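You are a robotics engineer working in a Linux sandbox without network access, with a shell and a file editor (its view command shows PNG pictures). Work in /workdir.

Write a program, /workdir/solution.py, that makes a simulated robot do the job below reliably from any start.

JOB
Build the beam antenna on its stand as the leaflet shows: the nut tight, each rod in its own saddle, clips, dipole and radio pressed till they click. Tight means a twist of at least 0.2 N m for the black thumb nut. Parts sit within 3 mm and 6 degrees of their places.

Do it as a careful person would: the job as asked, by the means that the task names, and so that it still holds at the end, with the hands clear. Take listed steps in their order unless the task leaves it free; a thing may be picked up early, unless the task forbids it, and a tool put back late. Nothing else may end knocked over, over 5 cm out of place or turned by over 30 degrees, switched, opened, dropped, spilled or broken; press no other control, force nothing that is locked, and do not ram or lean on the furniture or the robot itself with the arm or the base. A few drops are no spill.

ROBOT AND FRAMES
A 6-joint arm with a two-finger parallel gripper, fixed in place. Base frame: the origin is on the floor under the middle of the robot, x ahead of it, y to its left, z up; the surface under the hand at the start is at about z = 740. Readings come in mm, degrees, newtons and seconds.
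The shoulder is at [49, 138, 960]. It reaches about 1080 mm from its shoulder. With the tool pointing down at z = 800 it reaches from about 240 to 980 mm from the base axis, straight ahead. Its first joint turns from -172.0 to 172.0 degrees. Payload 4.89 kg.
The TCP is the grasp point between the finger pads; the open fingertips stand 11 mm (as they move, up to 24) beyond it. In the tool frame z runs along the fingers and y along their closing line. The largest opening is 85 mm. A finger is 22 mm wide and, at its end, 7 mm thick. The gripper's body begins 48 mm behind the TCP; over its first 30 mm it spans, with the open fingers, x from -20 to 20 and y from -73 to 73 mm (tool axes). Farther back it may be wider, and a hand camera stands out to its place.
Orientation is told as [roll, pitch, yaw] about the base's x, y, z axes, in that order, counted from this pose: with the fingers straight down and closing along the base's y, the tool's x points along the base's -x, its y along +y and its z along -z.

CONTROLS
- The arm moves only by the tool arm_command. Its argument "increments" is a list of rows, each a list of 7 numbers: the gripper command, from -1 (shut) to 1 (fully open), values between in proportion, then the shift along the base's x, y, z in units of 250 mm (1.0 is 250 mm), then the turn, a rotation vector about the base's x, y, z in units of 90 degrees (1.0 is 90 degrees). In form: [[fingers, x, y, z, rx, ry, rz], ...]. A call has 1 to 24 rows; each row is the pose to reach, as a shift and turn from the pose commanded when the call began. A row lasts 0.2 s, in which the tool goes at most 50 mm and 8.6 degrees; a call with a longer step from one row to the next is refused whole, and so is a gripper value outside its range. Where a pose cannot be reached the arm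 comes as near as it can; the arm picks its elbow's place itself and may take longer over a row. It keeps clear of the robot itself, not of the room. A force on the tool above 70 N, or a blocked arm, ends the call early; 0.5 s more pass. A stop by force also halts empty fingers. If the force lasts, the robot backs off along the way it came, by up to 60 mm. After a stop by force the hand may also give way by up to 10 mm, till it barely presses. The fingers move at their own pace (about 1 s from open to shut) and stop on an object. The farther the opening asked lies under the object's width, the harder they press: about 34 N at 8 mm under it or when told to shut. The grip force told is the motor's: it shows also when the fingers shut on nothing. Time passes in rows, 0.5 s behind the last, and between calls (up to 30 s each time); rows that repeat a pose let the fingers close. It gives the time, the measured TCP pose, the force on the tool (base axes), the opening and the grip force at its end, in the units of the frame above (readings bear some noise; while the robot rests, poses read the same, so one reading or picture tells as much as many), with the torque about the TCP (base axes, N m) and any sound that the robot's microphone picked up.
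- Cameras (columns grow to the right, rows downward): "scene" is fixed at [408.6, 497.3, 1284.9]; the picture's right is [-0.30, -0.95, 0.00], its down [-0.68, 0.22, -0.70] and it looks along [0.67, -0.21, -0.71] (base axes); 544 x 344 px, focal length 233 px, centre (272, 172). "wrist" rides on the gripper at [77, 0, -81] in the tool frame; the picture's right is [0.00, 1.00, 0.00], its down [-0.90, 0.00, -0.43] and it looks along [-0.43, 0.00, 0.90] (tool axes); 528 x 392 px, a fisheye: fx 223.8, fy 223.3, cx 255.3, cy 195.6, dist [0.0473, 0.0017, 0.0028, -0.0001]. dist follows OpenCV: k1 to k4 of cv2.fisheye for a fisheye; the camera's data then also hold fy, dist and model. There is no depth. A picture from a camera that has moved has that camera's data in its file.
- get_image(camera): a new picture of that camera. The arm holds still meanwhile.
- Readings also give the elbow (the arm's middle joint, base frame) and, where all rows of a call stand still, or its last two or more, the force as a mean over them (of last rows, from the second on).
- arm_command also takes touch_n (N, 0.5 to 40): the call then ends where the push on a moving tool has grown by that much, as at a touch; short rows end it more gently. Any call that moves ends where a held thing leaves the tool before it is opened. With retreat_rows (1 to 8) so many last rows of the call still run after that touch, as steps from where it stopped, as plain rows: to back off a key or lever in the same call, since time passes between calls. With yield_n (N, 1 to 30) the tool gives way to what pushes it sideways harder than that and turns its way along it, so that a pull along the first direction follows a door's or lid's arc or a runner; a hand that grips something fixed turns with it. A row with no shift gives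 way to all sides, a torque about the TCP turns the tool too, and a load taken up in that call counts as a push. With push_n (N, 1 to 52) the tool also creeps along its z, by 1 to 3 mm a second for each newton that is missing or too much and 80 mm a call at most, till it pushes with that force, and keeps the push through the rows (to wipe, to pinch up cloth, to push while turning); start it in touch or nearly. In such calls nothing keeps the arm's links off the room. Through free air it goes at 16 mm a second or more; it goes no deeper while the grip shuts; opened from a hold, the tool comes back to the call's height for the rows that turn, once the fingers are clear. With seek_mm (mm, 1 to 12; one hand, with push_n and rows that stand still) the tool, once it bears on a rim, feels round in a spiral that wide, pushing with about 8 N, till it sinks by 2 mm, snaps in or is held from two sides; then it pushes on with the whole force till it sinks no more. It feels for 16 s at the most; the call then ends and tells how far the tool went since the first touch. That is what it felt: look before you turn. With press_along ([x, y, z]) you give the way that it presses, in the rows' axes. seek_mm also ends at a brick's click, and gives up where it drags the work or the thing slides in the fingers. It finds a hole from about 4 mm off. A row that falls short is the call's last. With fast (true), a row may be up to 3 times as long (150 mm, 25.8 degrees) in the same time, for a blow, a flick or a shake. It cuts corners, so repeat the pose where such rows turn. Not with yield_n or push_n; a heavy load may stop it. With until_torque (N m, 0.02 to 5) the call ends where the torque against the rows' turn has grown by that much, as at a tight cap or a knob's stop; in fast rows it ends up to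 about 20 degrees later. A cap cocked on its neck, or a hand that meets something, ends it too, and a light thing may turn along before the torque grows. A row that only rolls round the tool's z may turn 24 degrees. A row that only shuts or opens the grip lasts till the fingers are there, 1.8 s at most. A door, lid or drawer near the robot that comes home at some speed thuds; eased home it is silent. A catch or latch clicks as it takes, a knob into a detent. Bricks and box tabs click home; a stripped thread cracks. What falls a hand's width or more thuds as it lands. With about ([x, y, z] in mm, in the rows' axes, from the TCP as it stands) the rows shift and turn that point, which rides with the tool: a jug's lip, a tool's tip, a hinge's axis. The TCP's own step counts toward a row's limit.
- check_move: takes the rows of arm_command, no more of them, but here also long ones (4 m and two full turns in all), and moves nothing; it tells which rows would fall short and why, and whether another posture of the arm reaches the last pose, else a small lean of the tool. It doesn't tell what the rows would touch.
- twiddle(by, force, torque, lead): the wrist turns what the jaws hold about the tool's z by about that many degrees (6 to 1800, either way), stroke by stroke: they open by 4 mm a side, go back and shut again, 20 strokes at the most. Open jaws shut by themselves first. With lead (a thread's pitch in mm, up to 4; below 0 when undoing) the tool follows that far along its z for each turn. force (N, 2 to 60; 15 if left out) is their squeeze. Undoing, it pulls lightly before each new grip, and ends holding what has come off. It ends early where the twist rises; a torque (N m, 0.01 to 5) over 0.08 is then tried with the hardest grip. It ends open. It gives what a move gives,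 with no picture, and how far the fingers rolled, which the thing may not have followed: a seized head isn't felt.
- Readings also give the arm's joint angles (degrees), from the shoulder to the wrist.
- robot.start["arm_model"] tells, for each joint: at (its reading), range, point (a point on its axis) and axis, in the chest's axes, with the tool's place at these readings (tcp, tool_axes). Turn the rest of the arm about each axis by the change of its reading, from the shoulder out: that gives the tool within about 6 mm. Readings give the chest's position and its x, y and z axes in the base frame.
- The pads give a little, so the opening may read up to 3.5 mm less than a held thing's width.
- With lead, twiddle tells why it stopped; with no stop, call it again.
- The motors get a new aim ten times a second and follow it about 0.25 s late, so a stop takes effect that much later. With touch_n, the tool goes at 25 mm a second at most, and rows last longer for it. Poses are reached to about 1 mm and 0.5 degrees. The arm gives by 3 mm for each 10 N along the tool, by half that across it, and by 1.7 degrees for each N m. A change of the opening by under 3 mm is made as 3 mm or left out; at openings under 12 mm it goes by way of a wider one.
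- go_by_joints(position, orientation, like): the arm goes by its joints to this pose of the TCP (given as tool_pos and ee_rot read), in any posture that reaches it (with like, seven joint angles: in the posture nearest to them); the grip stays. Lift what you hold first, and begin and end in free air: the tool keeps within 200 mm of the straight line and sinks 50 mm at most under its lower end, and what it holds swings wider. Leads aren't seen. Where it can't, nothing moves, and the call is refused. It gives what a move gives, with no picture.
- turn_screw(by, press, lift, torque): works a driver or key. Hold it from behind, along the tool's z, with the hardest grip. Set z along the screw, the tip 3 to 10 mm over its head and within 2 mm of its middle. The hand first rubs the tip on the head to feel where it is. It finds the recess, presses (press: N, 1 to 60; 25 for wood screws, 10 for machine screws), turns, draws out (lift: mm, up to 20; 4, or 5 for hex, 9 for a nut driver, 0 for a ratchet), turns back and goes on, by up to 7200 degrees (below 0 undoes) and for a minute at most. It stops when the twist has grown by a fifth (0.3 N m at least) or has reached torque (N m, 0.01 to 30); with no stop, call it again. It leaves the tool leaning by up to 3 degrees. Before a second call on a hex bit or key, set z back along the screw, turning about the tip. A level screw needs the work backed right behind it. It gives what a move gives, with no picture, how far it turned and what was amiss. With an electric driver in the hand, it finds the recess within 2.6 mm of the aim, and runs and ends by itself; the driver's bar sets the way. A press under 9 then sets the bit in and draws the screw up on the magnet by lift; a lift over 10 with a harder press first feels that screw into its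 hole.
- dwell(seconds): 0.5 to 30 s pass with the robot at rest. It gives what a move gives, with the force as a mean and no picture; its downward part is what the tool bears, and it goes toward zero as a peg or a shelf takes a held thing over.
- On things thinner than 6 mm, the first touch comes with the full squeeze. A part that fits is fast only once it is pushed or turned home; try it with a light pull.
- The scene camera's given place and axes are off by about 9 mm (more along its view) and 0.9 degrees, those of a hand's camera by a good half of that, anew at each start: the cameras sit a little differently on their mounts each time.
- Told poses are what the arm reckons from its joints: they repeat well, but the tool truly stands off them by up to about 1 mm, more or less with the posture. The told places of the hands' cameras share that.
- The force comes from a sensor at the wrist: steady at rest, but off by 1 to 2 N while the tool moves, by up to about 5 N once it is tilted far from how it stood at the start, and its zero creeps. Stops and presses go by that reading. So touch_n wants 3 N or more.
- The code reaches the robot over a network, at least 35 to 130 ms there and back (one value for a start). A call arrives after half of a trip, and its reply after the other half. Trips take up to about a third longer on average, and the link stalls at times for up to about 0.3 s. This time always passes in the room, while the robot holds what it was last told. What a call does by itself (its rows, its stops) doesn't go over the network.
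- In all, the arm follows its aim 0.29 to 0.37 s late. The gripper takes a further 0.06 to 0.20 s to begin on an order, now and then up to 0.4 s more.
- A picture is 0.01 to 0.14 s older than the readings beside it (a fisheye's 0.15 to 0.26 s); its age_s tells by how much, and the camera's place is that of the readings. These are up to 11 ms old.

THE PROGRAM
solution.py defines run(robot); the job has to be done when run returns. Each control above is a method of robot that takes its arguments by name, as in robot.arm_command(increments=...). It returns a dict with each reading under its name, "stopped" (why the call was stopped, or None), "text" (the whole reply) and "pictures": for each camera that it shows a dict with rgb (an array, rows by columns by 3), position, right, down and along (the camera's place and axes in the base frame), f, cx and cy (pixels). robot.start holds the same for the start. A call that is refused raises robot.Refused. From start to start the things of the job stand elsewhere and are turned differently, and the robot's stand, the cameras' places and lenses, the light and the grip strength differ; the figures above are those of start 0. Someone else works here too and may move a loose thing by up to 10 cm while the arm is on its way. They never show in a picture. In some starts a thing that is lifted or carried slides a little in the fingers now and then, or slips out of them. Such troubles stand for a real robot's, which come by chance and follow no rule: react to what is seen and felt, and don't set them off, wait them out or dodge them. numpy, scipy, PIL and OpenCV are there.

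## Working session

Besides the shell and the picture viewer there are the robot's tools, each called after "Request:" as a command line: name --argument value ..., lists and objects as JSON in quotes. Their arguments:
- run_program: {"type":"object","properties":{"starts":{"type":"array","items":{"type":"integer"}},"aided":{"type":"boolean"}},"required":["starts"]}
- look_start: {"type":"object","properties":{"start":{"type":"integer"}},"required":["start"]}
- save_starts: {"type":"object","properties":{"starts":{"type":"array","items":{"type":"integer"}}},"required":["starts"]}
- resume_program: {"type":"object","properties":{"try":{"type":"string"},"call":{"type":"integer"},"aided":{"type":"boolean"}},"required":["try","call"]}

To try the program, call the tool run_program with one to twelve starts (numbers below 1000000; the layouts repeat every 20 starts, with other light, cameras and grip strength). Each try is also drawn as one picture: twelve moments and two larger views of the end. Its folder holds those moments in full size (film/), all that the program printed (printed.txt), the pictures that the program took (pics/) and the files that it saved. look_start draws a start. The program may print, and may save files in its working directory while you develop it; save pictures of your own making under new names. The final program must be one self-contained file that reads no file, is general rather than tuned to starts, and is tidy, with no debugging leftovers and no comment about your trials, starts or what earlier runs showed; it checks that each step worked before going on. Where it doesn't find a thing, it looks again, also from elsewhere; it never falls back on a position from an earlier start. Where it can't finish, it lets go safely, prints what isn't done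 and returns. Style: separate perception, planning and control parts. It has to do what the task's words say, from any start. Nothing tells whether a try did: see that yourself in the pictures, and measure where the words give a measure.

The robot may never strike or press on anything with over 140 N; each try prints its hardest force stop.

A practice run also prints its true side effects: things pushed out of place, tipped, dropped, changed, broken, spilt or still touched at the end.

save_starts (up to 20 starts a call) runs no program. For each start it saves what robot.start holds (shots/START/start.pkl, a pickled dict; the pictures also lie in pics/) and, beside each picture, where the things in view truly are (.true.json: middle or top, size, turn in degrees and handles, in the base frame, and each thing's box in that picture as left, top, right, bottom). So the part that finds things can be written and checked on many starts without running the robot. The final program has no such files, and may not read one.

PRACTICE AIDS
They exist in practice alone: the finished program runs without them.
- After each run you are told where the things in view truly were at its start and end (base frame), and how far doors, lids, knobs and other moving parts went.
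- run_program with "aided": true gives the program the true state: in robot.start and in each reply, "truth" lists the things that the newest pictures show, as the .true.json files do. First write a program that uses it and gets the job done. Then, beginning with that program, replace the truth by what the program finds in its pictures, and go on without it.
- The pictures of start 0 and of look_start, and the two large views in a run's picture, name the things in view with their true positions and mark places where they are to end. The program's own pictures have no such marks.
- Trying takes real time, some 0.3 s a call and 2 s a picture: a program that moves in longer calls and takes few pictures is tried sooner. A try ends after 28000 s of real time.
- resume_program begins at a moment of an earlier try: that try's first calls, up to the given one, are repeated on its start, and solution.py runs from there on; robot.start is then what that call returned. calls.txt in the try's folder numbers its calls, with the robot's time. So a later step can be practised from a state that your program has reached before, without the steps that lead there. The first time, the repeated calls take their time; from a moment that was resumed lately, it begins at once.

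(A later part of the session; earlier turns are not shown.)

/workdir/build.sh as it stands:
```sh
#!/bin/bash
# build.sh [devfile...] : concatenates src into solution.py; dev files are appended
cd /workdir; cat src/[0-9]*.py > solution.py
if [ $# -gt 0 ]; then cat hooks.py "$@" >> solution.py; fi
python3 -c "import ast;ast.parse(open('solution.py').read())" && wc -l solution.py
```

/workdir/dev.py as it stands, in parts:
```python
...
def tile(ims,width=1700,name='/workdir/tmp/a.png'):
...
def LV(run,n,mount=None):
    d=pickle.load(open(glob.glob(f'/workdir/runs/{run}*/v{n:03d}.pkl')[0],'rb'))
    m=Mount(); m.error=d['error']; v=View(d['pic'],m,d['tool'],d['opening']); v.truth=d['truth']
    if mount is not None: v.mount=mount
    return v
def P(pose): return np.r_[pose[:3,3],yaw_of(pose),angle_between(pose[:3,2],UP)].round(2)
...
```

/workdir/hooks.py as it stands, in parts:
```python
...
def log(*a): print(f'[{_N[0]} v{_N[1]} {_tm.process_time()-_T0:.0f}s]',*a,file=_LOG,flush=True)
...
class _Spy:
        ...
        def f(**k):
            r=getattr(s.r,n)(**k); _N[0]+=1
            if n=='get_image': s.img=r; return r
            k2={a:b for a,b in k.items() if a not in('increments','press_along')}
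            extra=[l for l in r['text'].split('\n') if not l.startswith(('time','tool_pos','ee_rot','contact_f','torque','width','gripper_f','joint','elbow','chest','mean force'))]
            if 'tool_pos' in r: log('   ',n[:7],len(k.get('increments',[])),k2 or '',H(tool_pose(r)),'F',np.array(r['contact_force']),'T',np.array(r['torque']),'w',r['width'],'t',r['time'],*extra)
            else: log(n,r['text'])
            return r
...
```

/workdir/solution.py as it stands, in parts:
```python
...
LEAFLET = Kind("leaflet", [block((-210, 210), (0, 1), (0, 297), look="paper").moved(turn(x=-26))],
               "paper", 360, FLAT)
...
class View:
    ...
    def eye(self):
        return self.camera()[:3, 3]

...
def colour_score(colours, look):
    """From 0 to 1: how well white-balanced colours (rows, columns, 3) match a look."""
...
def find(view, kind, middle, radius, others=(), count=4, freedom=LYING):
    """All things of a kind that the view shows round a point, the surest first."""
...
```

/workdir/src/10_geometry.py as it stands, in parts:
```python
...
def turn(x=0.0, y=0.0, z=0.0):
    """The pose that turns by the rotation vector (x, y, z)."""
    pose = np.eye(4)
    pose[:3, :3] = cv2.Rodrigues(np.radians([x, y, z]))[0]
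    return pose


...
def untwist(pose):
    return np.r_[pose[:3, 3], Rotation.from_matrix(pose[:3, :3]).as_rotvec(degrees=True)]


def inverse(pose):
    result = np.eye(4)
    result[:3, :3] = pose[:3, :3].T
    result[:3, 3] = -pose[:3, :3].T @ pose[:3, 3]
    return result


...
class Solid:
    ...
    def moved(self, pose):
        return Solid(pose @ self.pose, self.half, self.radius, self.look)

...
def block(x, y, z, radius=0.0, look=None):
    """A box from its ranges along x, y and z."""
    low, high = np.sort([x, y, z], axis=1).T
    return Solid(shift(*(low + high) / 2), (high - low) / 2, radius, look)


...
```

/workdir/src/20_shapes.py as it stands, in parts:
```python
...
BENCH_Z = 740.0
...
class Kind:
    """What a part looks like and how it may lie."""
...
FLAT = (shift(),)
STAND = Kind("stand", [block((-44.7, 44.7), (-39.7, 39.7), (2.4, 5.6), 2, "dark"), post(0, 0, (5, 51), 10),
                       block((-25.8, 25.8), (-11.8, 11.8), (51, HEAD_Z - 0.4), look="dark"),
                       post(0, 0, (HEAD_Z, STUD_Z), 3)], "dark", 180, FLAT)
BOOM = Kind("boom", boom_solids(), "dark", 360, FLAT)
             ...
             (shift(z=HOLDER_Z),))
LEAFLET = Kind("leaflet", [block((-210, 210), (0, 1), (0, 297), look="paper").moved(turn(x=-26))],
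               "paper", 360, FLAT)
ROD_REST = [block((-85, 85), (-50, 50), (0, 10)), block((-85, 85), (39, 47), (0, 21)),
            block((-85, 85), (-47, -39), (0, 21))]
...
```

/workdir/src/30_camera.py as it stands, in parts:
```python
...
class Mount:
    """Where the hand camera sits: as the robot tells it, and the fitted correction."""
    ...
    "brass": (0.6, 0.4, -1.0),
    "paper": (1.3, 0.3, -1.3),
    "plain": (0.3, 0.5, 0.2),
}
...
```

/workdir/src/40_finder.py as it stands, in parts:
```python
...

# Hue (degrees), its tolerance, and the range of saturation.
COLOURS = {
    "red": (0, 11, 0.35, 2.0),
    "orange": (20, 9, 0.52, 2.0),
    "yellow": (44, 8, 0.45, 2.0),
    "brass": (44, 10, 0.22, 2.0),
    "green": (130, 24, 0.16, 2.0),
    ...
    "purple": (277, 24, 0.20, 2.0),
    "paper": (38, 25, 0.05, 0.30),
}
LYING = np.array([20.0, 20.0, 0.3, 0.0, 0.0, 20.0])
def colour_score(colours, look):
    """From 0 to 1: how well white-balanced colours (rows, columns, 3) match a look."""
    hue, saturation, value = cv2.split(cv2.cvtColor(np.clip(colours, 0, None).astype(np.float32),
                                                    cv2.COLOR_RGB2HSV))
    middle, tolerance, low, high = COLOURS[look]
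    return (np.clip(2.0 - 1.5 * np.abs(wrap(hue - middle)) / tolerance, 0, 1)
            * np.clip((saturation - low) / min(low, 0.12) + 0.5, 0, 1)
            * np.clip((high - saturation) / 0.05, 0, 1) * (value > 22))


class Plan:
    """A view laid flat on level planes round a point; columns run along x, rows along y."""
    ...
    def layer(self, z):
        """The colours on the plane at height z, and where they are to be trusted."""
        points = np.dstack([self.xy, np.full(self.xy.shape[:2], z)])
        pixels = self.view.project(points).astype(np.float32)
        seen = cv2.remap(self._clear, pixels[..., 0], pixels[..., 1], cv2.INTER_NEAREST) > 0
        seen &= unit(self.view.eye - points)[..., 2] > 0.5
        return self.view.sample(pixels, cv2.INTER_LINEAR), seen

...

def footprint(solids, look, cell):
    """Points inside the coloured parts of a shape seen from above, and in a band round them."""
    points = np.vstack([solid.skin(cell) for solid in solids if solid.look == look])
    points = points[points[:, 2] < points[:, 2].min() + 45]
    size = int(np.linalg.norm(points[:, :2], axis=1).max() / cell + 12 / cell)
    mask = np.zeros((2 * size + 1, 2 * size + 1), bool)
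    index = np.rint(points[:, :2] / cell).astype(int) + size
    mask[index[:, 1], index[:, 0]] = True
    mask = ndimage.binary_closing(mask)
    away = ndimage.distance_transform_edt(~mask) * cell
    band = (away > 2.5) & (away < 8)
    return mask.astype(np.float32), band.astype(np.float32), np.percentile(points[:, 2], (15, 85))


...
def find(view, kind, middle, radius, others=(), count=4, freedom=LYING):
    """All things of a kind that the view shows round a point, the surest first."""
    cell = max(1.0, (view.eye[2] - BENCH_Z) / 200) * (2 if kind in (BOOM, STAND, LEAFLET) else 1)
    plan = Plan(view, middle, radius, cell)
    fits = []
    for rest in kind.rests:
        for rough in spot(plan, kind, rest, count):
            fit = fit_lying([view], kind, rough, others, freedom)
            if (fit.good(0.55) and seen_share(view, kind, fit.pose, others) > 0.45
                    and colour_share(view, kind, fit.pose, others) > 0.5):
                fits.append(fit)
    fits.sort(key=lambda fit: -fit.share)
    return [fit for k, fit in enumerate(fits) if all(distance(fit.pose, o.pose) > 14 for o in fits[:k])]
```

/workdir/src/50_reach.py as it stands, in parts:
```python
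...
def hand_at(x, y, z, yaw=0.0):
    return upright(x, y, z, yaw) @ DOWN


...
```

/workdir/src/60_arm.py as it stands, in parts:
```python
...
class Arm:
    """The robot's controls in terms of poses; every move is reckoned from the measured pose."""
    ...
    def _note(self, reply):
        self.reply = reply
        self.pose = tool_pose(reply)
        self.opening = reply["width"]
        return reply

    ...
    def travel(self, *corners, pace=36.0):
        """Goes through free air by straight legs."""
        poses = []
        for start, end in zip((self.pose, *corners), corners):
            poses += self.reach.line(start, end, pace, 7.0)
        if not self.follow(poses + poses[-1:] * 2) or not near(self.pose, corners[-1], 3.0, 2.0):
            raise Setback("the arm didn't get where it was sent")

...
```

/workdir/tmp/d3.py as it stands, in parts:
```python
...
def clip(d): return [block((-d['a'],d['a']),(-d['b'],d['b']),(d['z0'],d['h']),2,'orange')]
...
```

Request:
run_program --starts '[0,8,9,14,15,18]' --aided true

```text
start 0: the program ran to its end; ended at 24 s after 17 calls; force stops 0; side effects: none; picture: runs/007_start0/film.png
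truly, at the start (base frame, mm): antenna boom middle [811.0, 306.0, 755.0], turned -81.0 degrees; red antenna rod middle [634.0, 73.0, 759.0], turned -52.0 degrees; yellow antenna rod middle [568.0, 158.0, 759.0], turned -52.0 degrees; green antenna rod middle [656.0, 44.0, 759.0], turned -52.0 degrees; blue antenna rod middle [590.0, 130.0, 759.0], turned -52.0 degrees; purple antenna rod middle [612.0, 101.0, 759.0], turned -52.0 degrees; black thumb nut middle [591.0, 401.0, 747.0], turned -23.0 degrees; orange rod clip middle [636.0, 565.0, 747.0], turned -112.0 degrees; orange rod clip middle [568.0, 477.0, 747.0], turned -70.0 degrees; orange rod clip middle [549.0, 534.0, 747.0], turned -68.0 degrees; orange rod clip middle [511.0, 463.0, 747.0], turned -73.0 degrees; orange rod clip middle [513.0, 277.0, 747.0], turned -92.0 degrees; white dipole block middle [676.0, 293.0, 750.0], turned 73.0 degrees; teal link radio middle [923.0, 115.0, 773.0], turned -123.0 degrees; rod rest middle [612.0, 101.0, 750.0], turned -52.0 degrees
truly, at the end (base frame, mm): antenna boom middle [811.0, 306.0, 755.0], turned -81.0 degrees; red antenna rod middle [634.0, 73.0, 759.0], turned -52.0 degrees; yellow antenna rod middle [568.0, 158.0, 759.0], turned -52.0 degrees; green antenna rod middle [656.0, 44.0, 759.0], turned -52.0 degrees; blue antenna rod middle [590.0, 130.0, 759.0], turned -52.0 degrees; purple antenna rod middle [612.0, 101.0, 759.0], turned -52.0 degrees; black thumb nut middle [591.0, 401.0, 747.0], turned -23.0 degrees; orange rod clip middle [636.0, 565.0, 747.0], turned -112.0 degrees; orange rod clip middle [568.0, 477.0, 747.0], turned -70.0 degrees; orange rod clip middle [549.0, 534.0, 747.0], turned -68.0 degrees; orange rod clip middle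 [511.0, 463.0, 747.0], turned -73.0 degrees; orange rod clip middle [513.0, 277.0, 747.0], turned -92.0 degrees; white dipole block middle [676.0, 293.0, 750.0], turned 73.0 degrees; teal link radio middle [923.0, 115.0, 773.0], turned -123.0 degrees; leaflet middle [1007.0, 379.0, 873.0], turned -85.0 degrees; rod rest middle [612.0, 101.0, 750.0], turned -52.0 degrees
[  3.63   1.61 -10.3   -0.11   0.21   0.43] [670.01 389.8  740.   -90.14   0.  ] 1.0 618 5 1.64 0.1

start 8: the program ran to its end; ended at 25 s after 17 calls; force stops 0; side effects: none; picture: runs/007_start8/film.png
truly, at the start (base frame, mm): antenna boom middle [763.0, 412.0, 755.0], turned -91.0 degrees; red antenna rod middle [639.0, 209.0, 759.0], turned -98.0 degrees; yellow antenna rod middle [654.0, 316.0, 759.0], turned -98.0 degrees; green antenna rod middle [634.0, 173.0, 759.0], turned -98.0 degrees; blue antenna rod middle [649.0, 280.0, 759.0], turned -98.0 degrees; purple antenna rod middle [644.0, 245.0, 759.0], turned -98.0 degrees; black thumb nut middle [605.0, 6.0, 747.0], turned 74.0 degrees; orange rod clip middle [536.0, 546.0, 747.0], turned -112.0 degrees; orange rod clip middle [583.0, 570.0, 747.0], turned -71.0 degrees; orange rod clip middle [525.0, 440.0, 747.0], turned -77.0 degrees; orange rod clip middle [480.0, 495.0, 747.0], turned -68.0 degrees; orange rod clip middle [537.0, 287.0, 747.0], turned -128.0 degrees; white dipole block middle [666.0, 56.0, 750.0], turned -7.0 degrees; teal link radio middle [784.0, 171.0, 773.0], turned -103.0 degrees; plug stand middle [784.0, 171.0, 748.0], turned -103.0 degrees; rod rest middle [644.0, 244.0, 750.0], turned -98.0 degrees
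truly, at the end (base frame, mm): antenna boom middle [763.0, 412.0, 755.0], turned -91.0 degrees; red antenna rod middle [639.0, 209.0, 759.0], turned -98.0 degrees; yellow antenna rod middle [654.0, 316.0, 759.0], turned -98.0 degrees; green antenna rod middle [634.0, 173.0, 759.0], turned -98.0 degrees; blue antenna rod middle [649.0, 280.0, 759.0], turned -98.0 degrees; purple antenna rod middle [644.0, 245.0, 759.0], turned -98.0 degrees; black thumb nut middle [605.0, 6.0, 747.0], turned 74.0 degrees; orange rod clip middle [536.0, 546.0, 747.0], turned -112.0 degrees; orange rod clip middle [583.0, 570.0, 747.0], turned -71.0 degrees; orange rod clip middle [525.0, 440.0, 747.0], turned -77.0 degrees; orange rod clip middle [480.0, 495.0, 747.0], turned -68.0 degrees; orange rod clip middle [537.0, 287.0, 747.0], turned -128.0 degrees; white dipole block middle [666.0, 56.0, 750.0], turned -7.0 degrees; teal link radio middle [784.0, 171.0, 773.0], turned -103.0 degrees; rod rest middle [644.0, 244.0, 750.0], turned -98.0 degrees; leaflet middle [955.0, 383.0, 873.0], turned -98.0 degrees
[ -6.01  -1.27 -15.01  -0.47   0.1    0.28] [619.46 440.35 740.   -90.13   0.  ] 1.0 450 4 0.49 0.06

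start 9: the program ran to its end; ended at 26 s after 17 calls; force stops 0; side effects: none; picture: runs/007_start9/film.png
truly, at the start (base frame, mm): antenna boom middle [876.0, 433.0, 755.0], turned -82.0 degrees; red antenna rod middle [717.0, 181.0, 759.0], turned -79.0 degrees; yellow antenna rod middle [696.0, 287.0, 759.0], turned -79.0 degrees; green antenna rod middle [724.0, 145.0, 759.0], turned -79.0 degrees; blue antenna rod middle [703.0, 251.0, 759.0], turned -79.0 degrees; purple antenna rod middle [710.0, 216.0, 759.0], turned -79.0 degrees; black thumb nut middle [779.0, 349.0, 747.0], turned -157.0 degrees; orange rod clip middle [708.0, 551.0, 747.0], turned -96.0 degrees; orange rod clip middle [649.0, 543.0, 747.0], turned -94.0 degrees; orange rod clip middle [696.0, 368.0, 747.0], turned -107.0 degrees; orange rod clip middle [617.0, 479.0, 747.0], turned -92.0 degrees; orange rod clip middle [657.0, 393.0, 747.0], turned -94.0 degrees; white dipole block middle [801.0, 13.0, 750.0], turned 151.0 degrees; teal link radio middle [919.0, 90.0, 773.0], turned -79.0 degrees
truly, at the end (base frame, mm): antenna boom middle [876.0, 433.0, 755.0], turned -82.0 degrees; red antenna rod middle [717.0, 181.0, 759.0], turned -79.0 degrees; yellow antenna rod middle [696.0, 287.0, 759.0], turned -79.0 degrees; green antenna rod middle [724.0, 145.0, 759.0], turned -79.0 degrees; blue antenna rod middle [703.0, 251.0, 759.0], turned -79.0 degrees; purple antenna rod middle [710.0, 216.0, 759.0], turned -79.0 degrees; black thumb nut middle [779.0, 349.0, 747.0], turned -157.0 degrees; orange rod clip middle [708.0, 551.0, 747.0], turned -96.0 degrees; orange rod clip middle [649.0, 543.0, 747.0], turned -94.0 degrees; orange rod clip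 middle [696.0, 368.0, 747.0], turned -107.0 degrees; orange rod clip middle [617.0, 479.0, 747.0], turned -92.0 degrees; orange rod clip middle [657.0, 393.0, 747.0], turned -94.0 degrees; white dipole block middle [801.0, 13.0, 750.0], turned 151.0 degrees; teal link radio middle [919.0, 90.0, 773.0], turned -79.0 degrees; rod rest middle [710.0, 216.0, 750.0], turned -79.0 degrees; leaflet middle [1119.0, 341.0, 873.0], turned -98.0 degrees
[ 0.91  3.49 -3.7  -0.06  0.29  0.26] [770.34 440.19 740.   -90.03   0.  ] 1.0 969 7 2.21 0.15

start 14: the program ran to its end; ended at 26 s after 17 calls; force stops 0; side effects: none; picture: runs/007_start14/film.png
truly, at the start (base frame, mm): antenna boom middle [866.0, 389.0, 755.0], turned -81.0 degrees; red antenna rod middle [691.0, 190.0, 759.0], turned -100.0 degrees; yellow antenna rod middle [710.0, 296.0, 759.0], turned -100.0 degrees; green antenna rod middle [685.0, 155.0, 759.0], turned -100.0 degrees; blue antenna rod middle [704.0, 261.0, 759.0], turned -100.0 degrees; purple antenna rod middle [698.0, 225.0, 759.0], turned -100.0 degrees; black thumb nut middle [670.0, 567.0, 747.0], turned 91.0 degrees; orange rod clip middle [573.0, 627.0, 747.0], turned -94.0 degrees; orange rod clip middle [623.0, 468.0, 747.0], turned -72.0 degrees; orange rod clip middle [642.0, 414.0, 747.0], turned -81.0 degrees; orange rod clip middle [579.0, 483.0, 747.0], turned -74.0 degrees; orange rod clip middle [622.0, 364.0, 747.0], turned -74.0 degrees; white dipole block middle [949.0, 29.0, 750.0], turned 159.0 degrees; teal link radio middle [842.0, 112.0, 773.0], turned -57.0 degrees
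truly, at the end (base frame, mm): antenna boom middle [866.0, 389.0, 755.0], turned -81.0 degrees; red antenna rod middle [691.0, 190.0, 759.0], turned -100.0 degrees; yellow antenna rod middle [710.0, 296.0, 759.0], turned -100.0 degrees; green antenna rod middle [685.0, 155.0, 759.0], turned -100.0 degrees; blue antenna rod middle [704.0, 261.0, 759.0], turned -100.0 degrees; purple antenna rod middle [698.0, 225.0, 759.0], turned -100.0 degrees; black thumb nut middle [670.0, 567.0, 747.0], turned 91.0 degrees; orange rod clip middle [573.0, 627.0, 747.0], turned -94.0 degrees; orange rod clip middle [623.0, 468.0, 747.0], turned -72.0 degrees; orange rod clip middle [642.0, 414.0, 747.0], turned -81.0 degrees; orange rod clip middle [579.0, 483.0, 747.0], turned -74.0 degrees; orange rod clip middle [622.0, 364.0, 747.0], turned -74.0 degrees; white dipole block middle [949.0, 29.0, 750.0], turned 159.0 degrees; teal link radio middle [842.0, 112.0, 773.0], turned -57.0 degrees; rod rest middle [697.0, 225.0, 750.0], turned -100.0 degrees; leaflet middle [1088.0, 435.0, 873.0], turned -88.0 degrees
[-0.22  3.16 -2.9   0.06 -0.05  0.06] [719.53 440.25 740.   -89.66   0.  ] 0.94 986 7 1.47 0.13

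start 15: the program ran to its end; ended at 28 s after 17 calls; force stops 0; side effects: none; picture: runs/007_start15/film.png
truly, at the start (base frame, mm): antenna boom middle [774.0, 266.0, 755.0], turned -93.0 degrees; red antenna rod middle [597.0, 44.0, 759.0], turned -76.0 degrees; yellow antenna rod middle [572.0, 149.0, 759.0], turned -76.0 degrees; green antenna rod middle [606.0, 9.0, 759.0], turned -76.0 degrees; blue antenna rod middle [580.0, 114.0, 759.0], turned -76.0 degrees; purple antenna rod middle [589.0, 79.0, 759.0], turned -76.0 degrees; black thumb nut middle [650.0, -58.0, 747.0], turned -176.0 degrees; orange rod clip middle [642.0, 430.0, 747.0], turned -68.0 degrees; orange rod clip middle [566.0, 497.0, 747.0], turned -58.0 degrees; orange rod clip middle [567.0, 449.0, 747.0], turned -87.0 degrees; orange rod clip middle [603.0, 279.0, 747.0], turned -64.0 degrees; orange rod clip middle [550.0, 278.0, 747.0], turned -71.0 degrees; white dipole block middle [837.0, -68.0, 750.0], turned 5.0 degrees; teal link radio middle [725.0, 33.0, 773.0], turned -121.0 degrees
truly, at the end (base frame, mm): antenna boom middle [774.0, 266.0, 755.0], turned -93.0 degrees; red antenna rod middle [597.0, 44.0, 759.0], turned -76.0 degrees; yellow antenna rod middle [572.0, 149.0, 759.0], turned -76.0 degrees; green antenna rod middle [606.0, 9.0, 759.0], turned -76.0 degrees; blue antenna rod middle [580.0, 114.0, 759.0], turned -76.0 degrees; purple antenna rod middle [589.0, 79.0, 759.0], turned -76.0 degrees; black thumb nut middle [650.0, -58.0, 747.0], turned -176.0 degrees; orange rod clip middle [642.0, 430.0, 747.0], turned -68.0 degrees; orange rod clip middle [566.0, 497.0, 747.0], turned -58.0 degrees; orange rod clip middle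 [567.0, 449.0, 747.0], turned -87.0 degrees; orange rod clip middle [603.0, 279.0, 747.0], turned -64.0 degrees; orange rod clip middle [550.0, 278.0, 747.0], turned -71.0 degrees; white dipole block middle [837.0, -68.0, 750.0], turned 5.0 degrees; teal link radio middle [725.0, 33.0, 773.0], turned -121.0 degrees; leaflet middle [967.0, 302.0, 873.0], turned -91.0 degrees; rod rest middle [589.0, 79.0, 750.0], turned -76.0 degrees
[-2.16  1.42 -6.27 -0.67 -0.69 -0.06] [669.59 340.43 740.   -89.75   0.  ] 0.99 798 6 2.47 0.1

start 18: the program ran to its end; ended at 26 s after 17 calls; force stops 0; side effects: none; picture: runs/007_start18/film.png
truly, at the start (base frame, mm): antenna boom middle [673.0, 371.0, 755.0], turned -97.0 degrees; red antenna rod middle [500.0, -24.0, 759.0], turned -95.0 degrees; yellow antenna rod middle [509.0, 83.0, 759.0], turned -95.0 degrees; green antenna rod middle [497.0, -60.0, 759.0], turned -95.0 degrees; blue antenna rod middle [506.0, 48.0, 759.0], turned -95.0 degrees; purple antenna rod middle [503.0, 12.0, 759.0], turned -95.0 degrees; black thumb nut middle [516.0, 232.0, 747.0], turned -142.0 degrees; orange rod clip middle [565.0, 505.0, 747.0], turned -78.0 degrees; orange rod clip middle [456.0, 521.0, 747.0], turned -90.0 degrees; orange rod clip middle [436.0, 413.0, 747.0], turned -56.0 degrees; orange rod clip middle [482.0, 346.0, 747.0], turned -63.0 degrees; orange rod clip middle [454.0, 276.0, 747.0], turned -56.0 degrees; white dipole block middle [648.0, 12.0, 750.0], turned 15.0 degrees; teal link radio middle [730.0, 98.0, 773.0], turned -89.0 degrees; rod rest middle [503.0, 11.0, 750.0], turned -95.0 degrees
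truly, at the end (base frame, mm): antenna boom middle [673.0, 371.0, 755.0], turned -97.0 degrees; red antenna rod middle [500.0, -24.0, 759.0], turned -95.0 degrees; yellow antenna rod middle [509.0, 83.0, 759.0], turned -95.0 degrees; green antenna rod middle [497.0, -60.0, 759.0], turned -95.0 degrees; blue antenna rod middle [506.0, 48.0, 759.0], turned -95.0 degrees; purple antenna rod middle [503.0, 12.0, 759.0], turned -95.0 degrees; black thumb nut middle [516.0, 232.0, 747.0], turned -142.0 degrees; orange rod clip middle [565.0, 505.0, 747.0], turned -78.0 degrees; orange rod clip middle [456.0, 521.0, 747.0], turned -90.0 degrees; orange rod clip middle [436.0, 413.0, 747.0], turned -56.0 degrees; orange rod clip middle [482.0, 346.0, 747.0], turned -63.0 degrees; orange rod clip middle [454.0, 276.0, 747.0], turned -56.0 degrees; white dipole block middle [648.0, 12.0, 750.0], turned 15.0 degrees; teal link radio middle [730.0, 98.0, 773.0], turned -89.0 degrees; leaflet middle [910.0, 285.0, 873.0], turned -86.0 degrees; plug stand middle [730.0, 98.0, 748.0], turned -89.0 degrees
[ 2.63 -4.84 -3.11 -0.04 -0.32  0.44] [570.03 339.92 740.   -89.98   0.  ] 0.95 1000 7 2.57 0.26
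```

```bash
cd /workdir; cat runs/007_start8/log.txt | cut -c1-220; cat runs/007_start8/calls.txt | head -8; ls runs/007_start8
```

```text
[1 v0 0s]     arm_com 3  [ 609.8   -9.7 1050.     0.1    0.1] F [0.  0.2 0.4] T [-0.02  0.    0.02] w 85.2 t 1.3
[2 v0 0s]     arm_com 4  [ 620.    60.6 1049.9    0.1    0.1] F [ 0.2 -0.6 -0.3] T [0.09 0.01 0.01] w 85.2 t 2.9
[3 v1 0s]    look [ 620.    60.6 1049.9    0.1    0.1]
[4 v1 0s]     arm_com 12  [ 619.7  399.6 1049.9    0.1    0.2] F [ 0.1 -0.2  0.3] T [ 0.04  0.   -0.01] w 85.2 t 6.3
[5 v2 0s]    look [ 619.68  399.48 1049.73    0.07    0.15]
[6 v2 0s]     arm_com 6  [658.6  445.3  950.1   -0.4    0.22] F [-0.1 -0.3  0.2] T [ 0.04 -0.01  0.01] w 85.2 t 8.6
[7 v3 0s]    look [658.55 445.34 950.07  -0.43   0.24]
[7 v3 0s] [624.74 445.42 727.92  90.12   0.  ]
[8 v3 0s]     arm_com 15  [622.9 409.2 950.1 -90.    0.2] F [0.5 0.3 0.1] T [-0.03  0.07  0.  ] w 85.2 t 12.7
[9 v4 0s]    look [623.2  409.67 949.97 -89.97   0.24]
[9 v4 1s] [624.44 435.71 728.67  90.02   0.  ]
[10 v4 1s]     arm_com 5  [623.4 410.  859.6 -90.    0.2] F [0.  0.1 0.3] T [-0.02 -0.01  0.02] w 85.2 t 14.8
[11 v5 1s]    look [623.63 409.73 859.66 -89.98   0.23]
[11 v5 1s] None
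[12 v5 1s]     arm_com 15  [658.   445.4  860.3    0.1    0.22] F [-0.2 -0.6  0.3] T [ 0.1  -0.05 -0.01] w 85.2 t 18.8
[13 v6 1s]    look [658.09 445.21 860.11   0.07   0.31]
[13 v6 1s] None
[14 v6 1s]     arm_com 15  [623.5  479.   860.4   89.8    0.32] F [ 0.4 -0.1  0. ] T [0.02 0.05 0.  ] w 85.2 t 22.9
[15 v7 1s]    look [623.71 478.86 860.28  89.84   0.27]
[15 v7 1s] None
[16 v7 1s]     arm_com 5  [623.2 480.4 949.6  90.3   0.4] F [ 0.  -0.1 -0.4] T [ 0.01  0.   -0.01] w 85.2 t 24.9
[17 v8 1s]    look [623.22 480.01 949.52  90.32   0.41]
[17 v8 1s] [614.31 445.24 726.68  90.07   0.  ]
1 1.3 s arm_command
2 2.9 s arm_command
3 3.1 s get_image
4 6.3 s arm_command
5 6.4 s get_image
6 8.6 s arm_command
7 8.7 s get_image
8 12.7 s arm_command
calls.txt
film
film.png
log.txt
pics
printed.txt
solution.py
v001.pkl
v002.pkl
v003.pkl
v004.pkl
v005.pkl
v006.pkl
v007.pkl
v008.pkl
```

```bash
cd /workdir; cat > tmp/x2.py <<'E'
def run(robot):
    arm=Arm(robot,Mount())
    arm.travel(hand_at(670,390,900,90))
    def raw(d,n=3):
        r=arm.robot.arm_command(increments=[[1.0,*(np.array(d[:3])/250).tolist(),*(np.array(d[3:])/90).tolist()]]*n); arm._note(r)
        return untwist(arm.pose@inverse(base))[3:],(arm.pose-base)[:3,3]
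    base=arm.pose.copy(); tot=np.zeros(6)
    for d in [[0]*6]*2+[[.3,0,0,0,0,0]]*3+[[-.3,0,0,0,0,0]]*3+[[0,0,-10,0,0,0],[0,0,-10,0,0,0],[0,0,10,0,0,0],[0,0,10,0,0,0],[20,0,0,0,0,0],[-20,0,0,0,0,0],[0,20,0,0,0,0],[0,-20,0,0,0,0],[0,0,0,.3,0,0],[0,0,0,-.3,0,0],[0,0,0,0,0,5],[0,0,0,0,0,-5],[0]*6]:
        tot+=d; a,p=raw(d); print(np.array(d),'err',p-tot[:3],a-tot[3:])
    print(robot.check_move(increments=[[1.0,1.6,0,0,0,0,0]]))
E
./build.sh tmp/x2.py
```

```text
909 solution.py
```

Request:
run_program --starts '[0]' --aided true

```text
start 0: the program ran to its end; ended at 30 s after 23 calls; force stops 0; side effects: none; picture: runs/008_start0/film.png
truly, at the start (base frame, mm): antenna boom middle [811.0, 306.0, 755.0], turned -81.0 degrees; red antenna rod middle [634.0, 73.0, 759.0], turned -52.0 degrees; yellow antenna rod middle [568.0, 158.0, 759.0], turned -52.0 degrees; green antenna rod middle [656.0, 44.0, 759.0], turned -52.0 degrees; blue antenna rod middle [590.0, 130.0, 759.0], turned -52.0 degrees; purple antenna rod middle [612.0, 101.0, 759.0], turned -52.0 degrees; black thumb nut middle [591.0, 401.0, 747.0], turned -23.0 degrees; orange rod clip middle [636.0, 565.0, 747.0], turned -112.0 degrees; orange rod clip middle [568.0, 477.0, 747.0], turned -70.0 degrees; orange rod clip middle [549.0, 534.0, 747.0], turned -68.0 degrees; orange rod clip middle [511.0, 463.0, 747.0], turned -73.0 degrees; orange rod clip middle [513.0, 277.0, 747.0], turned -92.0 degrees; white dipole block middle [676.0, 293.0, 750.0], turned 73.0 degrees; teal link radio middle [923.0, 115.0, 773.0], turned -123.0 degrees; rod rest middle [612.0, 101.0, 750.0], turned -52.0 degrees
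truly, at the end (base frame, mm): antenna boom middle [811.0, 306.0, 755.0], turned -81.0 degrees; red antenna rod middle [634.0, 73.0, 759.0], turned -52.0 degrees; yellow antenna rod middle [568.0, 158.0, 759.0], turned -52.0 degrees; green antenna rod middle [656.0, 44.0, 759.0], turned -52.0 degrees; blue antenna rod middle [590.0, 130.0, 759.0], turned -52.0 degrees; purple antenna rod middle [612.0, 101.0, 759.0], turned -52.0 degrees; black thumb nut middle [591.0, 401.0, 747.0], turned -23.0 degrees; orange rod clip middle [636.0, 565.0, 747.0], turned -112.0 degrees; orange rod clip middle [568.0, 477.0, 747.0], turned -70.0 degrees; orange rod clip middle [549.0, 534.0, 747.0], turned -68.0 degrees; orange rod clip middle [511.0, 463.0, 747.0], turned -73.0 degrees; orange rod clip middle [513.0, 277.0, 747.0], turned -92.0 degrees; white dipole block middle [676.0, 293.0, 750.0], turned 73.0 degrees; teal link radio middle [923.0, 115.0, 773.0], turned -123.0 degrees; rod rest middle [612.0, 101.0, 750.0], turned -52.0 degrees; leaflet middle [1007.0, 379.0, 873.0], turned -85.0 degrees
 1 (row 1: joint 3 at its end (1 is at the shoulder); short by 189.0 mm and 0.0 degrees; no clear posture reaches the last pose from here)', 'truth': [{'name': 'antenna boom', 'centre': [811.0, 306.0, 755.0], 'size': [336.0, 20.0, 29.0], 'yaw': -81.0, 'tilt': 0, 'foot_top_z': [740.0, 769.0]}, {'name': 'red antenna rod', 'centre': [634.0, 73.0, 759.0], 'size': [12.0, 12.0, 168.0], 'yaw': -52.0, 'tilt': 90, 'foot_top_z': [752.0, 766.0]}, {'name': 'yellow antenna rod', 'centre': [568.0, 158.0, 759.0], 'size': [12.0, 12.0, 146.0], 'yaw': -52.0, 'tilt': 90, 'foot_top_z': [752.0, 766.0]}, {'name': 'green antenna rod', 'centre': [656.0, 44.0, 759.0], 'size': [12.0, 12.0, 138.0], 'yaw':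 -52.0, 'tilt': 90, 'foot_top_z': [752.0, 766.0]}, {'name': 'blue antenna rod', 'centre': [590.0, 130.0, 759.0], 'size': [12.0, 12.0, 130.0], 'yaw': -52.0, 'tilt': 90, 'foot_top_z': [752.0, 766.0]}, {'name': 'purple antenna rod', 'centre': [612.0, 101.0, 759.0], 'size': [12.0, 12.0, 122.0], 'yaw': -52.0, 'tilt': 90, 'foot_top_z': [752.0, 766.0]}, {'name': 'black thumb nut', 'centre': [591.0, 401.0, 747.0], 'size': [28.0, 28.0, 14.0], 'yaw': -23.0, 'tilt': 0, 'foot_top_z': [740.0, 754.0]}, {'name': 'orange rod clip', 'centre': [636.0, 565.0, 747.0], 'size': [28.0, 16.0, 13.0], 'yaw': -112.0, 'tilt': 0, 'foot_top_z': [740.0, 753.0]}, {'name': 'orange rod clip', 'centre': [568.0, 477.0, 747.0], 'size': [28.0, 16.0, 13.0], 'yaw': -70.0, 'tilt': 0, 'foot_top_z': [740.0, 753.0]}, {'name': 'orange rod clip', 'centre': [549.0, 534.0, 747.0], 'size': [28.0, 16.0, 13.0], 'yaw': -68.0, 'tilt': 0, 'foot_top_z': [740.0, 753.0]}, {'name': 'orange rod clip', 'centre': [511.0, 463.0, 747.0], 'size': [28.0, 16.0, 13.0], 'yaw': -73.0, 'tilt': 0, 'foot_top_z': [740.0, 753.0]}, {'name': 'orange rod clip', 'centre': [513.0, 277.0, 747.0], 'size': [28.0, 16.0, 13.0], 'yaw': -92.0, 'tilt': 0, 'foot_top_z': [740.0, 753.0]}, {'name': 'white dipole block', 'centre': [676.0, 293.0, 750.0], 'size': [34.0, 156.0, 20.0], 'yaw': 73.0, 'tilt': 0, 'foot_top_z': [740.0, 760.0]}, {'name': 'teal link radio', 'centre': [923.0, 115.0, 773.0], 'size': [20.0, 20.0, 51.0], 'yaw': -123.0, 'tilt': 0, 'foot_top_z': [748.0, 799.0]}, {'name': 'rod rest', 'centre': [612.0, 101.0, 750.0], 'size': [170.0, 100.0, 21.0], 'yaw': -52.0, 'tilt': 0, 'foot_top_z': [740.0, 761.0]}, {'name': 'leaflet', 'centre': [1007.0, 379.0, 873.0], 'size': [420.0, 193.0, 265.0], 'yaw': -85.0, 'tilt': 0, 'foot_top_z': [740.0, 1005.0]}], 'pictures':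 {}}
```

```bash
cd /workdir; head -21 runs/008_start0/printed.txt | cut -c1-150
```

```text
[0 0 0 0 0 0] err [ 0.  -0.1  0.1] [0. 0. 0.]
[0 0 0 0 0 0] err [ 0.  -0.1  0.1] [0. 0. 0.]
[0.3 0.  0.  0.  0.  0. ] err [-0.3 -0.1  0.1] [0. 0. 0.]
[0.3 0.  0.  0.  0.  0. ] err [-0.6 -0.1  0.1] [ 0.  -0.  -0.1]
[0.3 0.  0.  0.  0.  0. ] err [ 0.2 -0.5  0.3] [ 0.  -0.  -0.1]
[-0.3  0.   0.   0.   0.   0. ] err [ 0.5 -0.5  0.3] [ 0.  -0.  -0.1]
[-0.3  0.   0.   0.   0.   0. ] err [-0.4 -0.1  0.4] [ 0.  -0.  -0.1]
[-0.3  0.   0.   0.   0.   0. ] err [-0.1 -0.1  0.3] [ 0.  -0.  -0.1]
[  0   0 -10   0   0   0] err [ 0.2  0.  -0.1] [ 0.  -0.  -0.1]
[  0   0 -10   0   0   0] err [ 0.2 -0.1  0.2] [ 0.  -0.  -0.1]
[ 0  0 10  0  0  0] err [-0.1 -0.1  0.4] [ 0.  -0.  -0.1]
[ 0  0 10  0  0  0] err [ 0.  -0.1 -0.4] [ 0.  -0.  -0.1]
[20  0  0  0  0  0] err [-0.1 -0.5  0.1] [0. 0. 0.]
[-20   0   0   0   0   0] err [ 0.1 -0.4  0.2] [ 0.  -0.  -0.1]
[ 0 20  0  0  0  0] err [-0.4 -0.4  0.1] [0. 0. 0.]
[  0 -20   0   0   0   0] err [-0.2 -0.6  0.3] [ 0.  -0.  -0.1]
[0.  0.  0.  0.3 0.  0. ] err [-0.3 -0.6  0.3] [ 0.2 -0.1 -0.1]
[ 0.   0.   0.  -0.3  0.   0. ] err [-0.3 -0.5  0.3] [ 0.  -0.  -0.1]
[0 0 0 0 0 5] err [-0.3 -0.5  0.3] [ 0.  -0.  -0.4]
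[ 0  0  0  0  0 -5] err [-0.3 -0.4  0.4] [ 0.  -0.   0.2]
[0 0 0 0 0 0] err [-0.3 -0.5  0.4] [-0.   0.   0.3]
```

```bash
cd /workdir
cat > tmp/leaf.py <<'E'
exec(open('/workdir/dev.py').read())
LAY=pickle.load(open('tmp/lay.pkl','rb'))
ims=[]
for s in (0,8,9,14,15,18):
    v=LV(f'007_start{s}',2)
    t=[t for t in LAY[s]['things'] if t['name']=='leaflet']
    im=v.rgb/v.white
    sc=colour_score(im,'paper')
    ims.append(np.hstack([np.clip(im,0,255).astype(np.uint8)[:,:,::-1],cv2.cvtColor((sc*255).astype(np.uint8),cv2.COLOR_GRAY2BGR)])[::1,::1])
    ims[-1]=cv2.resize(ims[-1],None,fx=.75,fy=.75,interpolation=cv2.INTER_AREA)
    print(s,t and (t[0]['centre'],t[0]['yaw']),[(P(f.pose),f.share) for f in find(v,LEAFLET,v.eye[:2]+[300,0],450,count=3)])
tile(ims,1700)
E
OMP_NUM_THREADS=1 python3 tmp/leaf.py
```

```text
0 ([1007.0, 379.0, 873.0], -85.0) []
8 ([955.0, 383.0, 873.0], -98.0) []
9 [] []
14 ([1088.0, 435.0, 873.0], -88.0) []
15 ([967.0, 302.0, 873.0], -91.0) []
18 ([910.0, 285.0, 873.0], -86.0) []
```

View /workdir/tmp/a.png

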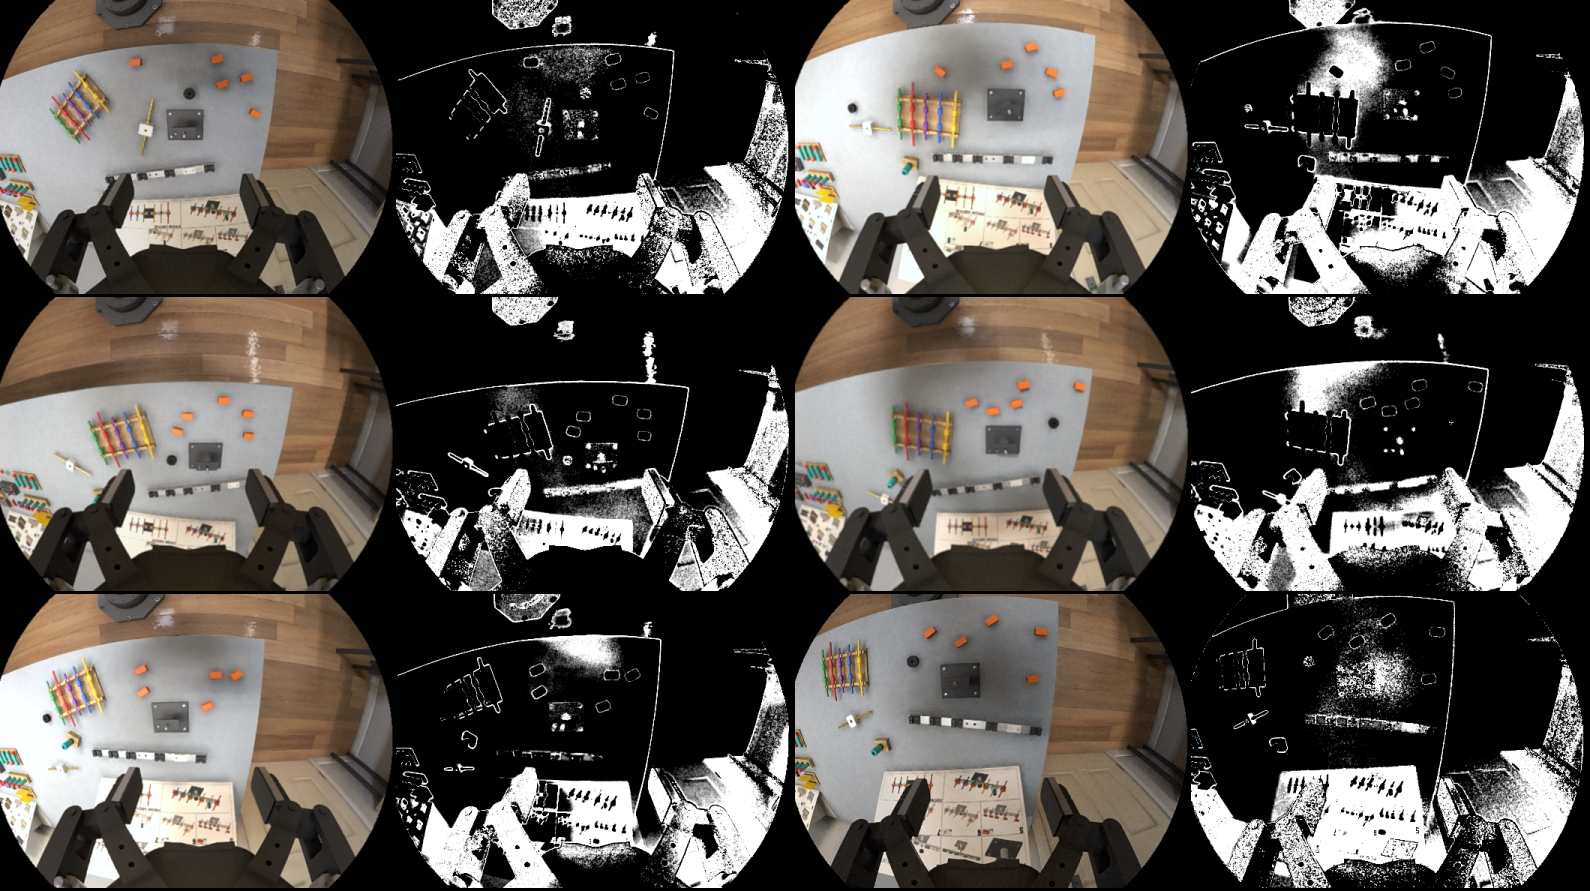

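```bash
cd /workdir; python3 - <<'E'
import re
p='src/20_shapes.py'; s=open(p).read()
s=s.replace('''LEAFLET = Kind("leaflet", [block((-210, 210), (0, 1), (0, 297), look="paper").moved(turn(x=-26))],
               "paper", 360, FLAT)
''','')
open(p,'w').write(s)
p='src/30_camera.py'; s=open(p).read()
s=s.replace('''    "paper": (1.3, 0.3, -1.3),\n''','')
open(p,'w').write(s)
p='src/40_finder.py'; s=open(p).read()
s=s.replace('''    "paper": (38, 25, 0.05, 0.30),\n''','').replace('(BOOM, STAND, LEAFLET)','(BOOM, STAND)')
s=re.sub(r', 2\.0\),\n','),\n',s)
s=s.replace('# Hue (degrees), its tolerance, and the range of saturation.','# Hue (degrees), its tolerance, and the least saturation.')
s=s.replace('middle, tolerance, low, high = COLOURS[look]','middle, tolerance, low = COLOURS[look]')
s=s.replace('''            * np.clip((saturation - low) / min(low, 0.12) + 0.5, 0, 1)
            * np.clip((high - saturation) / 0.05, 0, 1) * (value > 22))''','''            * np.clip((saturation - low) / 0.12 + 0.5, 0, 1) * (value > 22))''')
s=s.replace('''def footprint(solids''','''    def bare(self):
        """1 where the bench shows plain and grey, 0 where it doesn't; NaN where it isn't seen."""
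        colours, seen = self.layer(BENCH_Z)
        level = colours.mean(2) + 10
        smooth = ndimage.gaussian_gradient_magnitude(np.log(level), 1.0) < 0.035
        grey = ndimage.uniform_filter(np.ptp(colours, axis=2) / level, 3) < 0.2
        return np.where(seen, smooth & grey, np.nan)


def footprint(solids''').replace('''np.nan)


    def bare''','''np.nan)

    def bare''')
open(p,'w').write(s)
E
cat > tmp/bare.py <<'E'
exec(open('/workdir/dev.py').read())
ims=[]
for s in (0,8,9,14,15,18):
    vs=[LV(f'007_start{s}',n) for n in (1,2,3,4,8)]
    B=np.array([Plan(v,(700,200),500,4).bare() for v in vs])
    m=np.nansum(B,0)/np.maximum(np.isfinite(B).sum(0),1)
    ims.append(cv2.resize(cv2.cvtColor((m.T[::-1,::-1]*255).astype(np.uint8),cv2.COLOR_GRAY2BGR),None,fx=2,fy=2,interpolation=0))
tile(ims,1600)
E
OMP_NUM_THREADS=1 python3 tmp/bare.py
```

```text
(no output)
```

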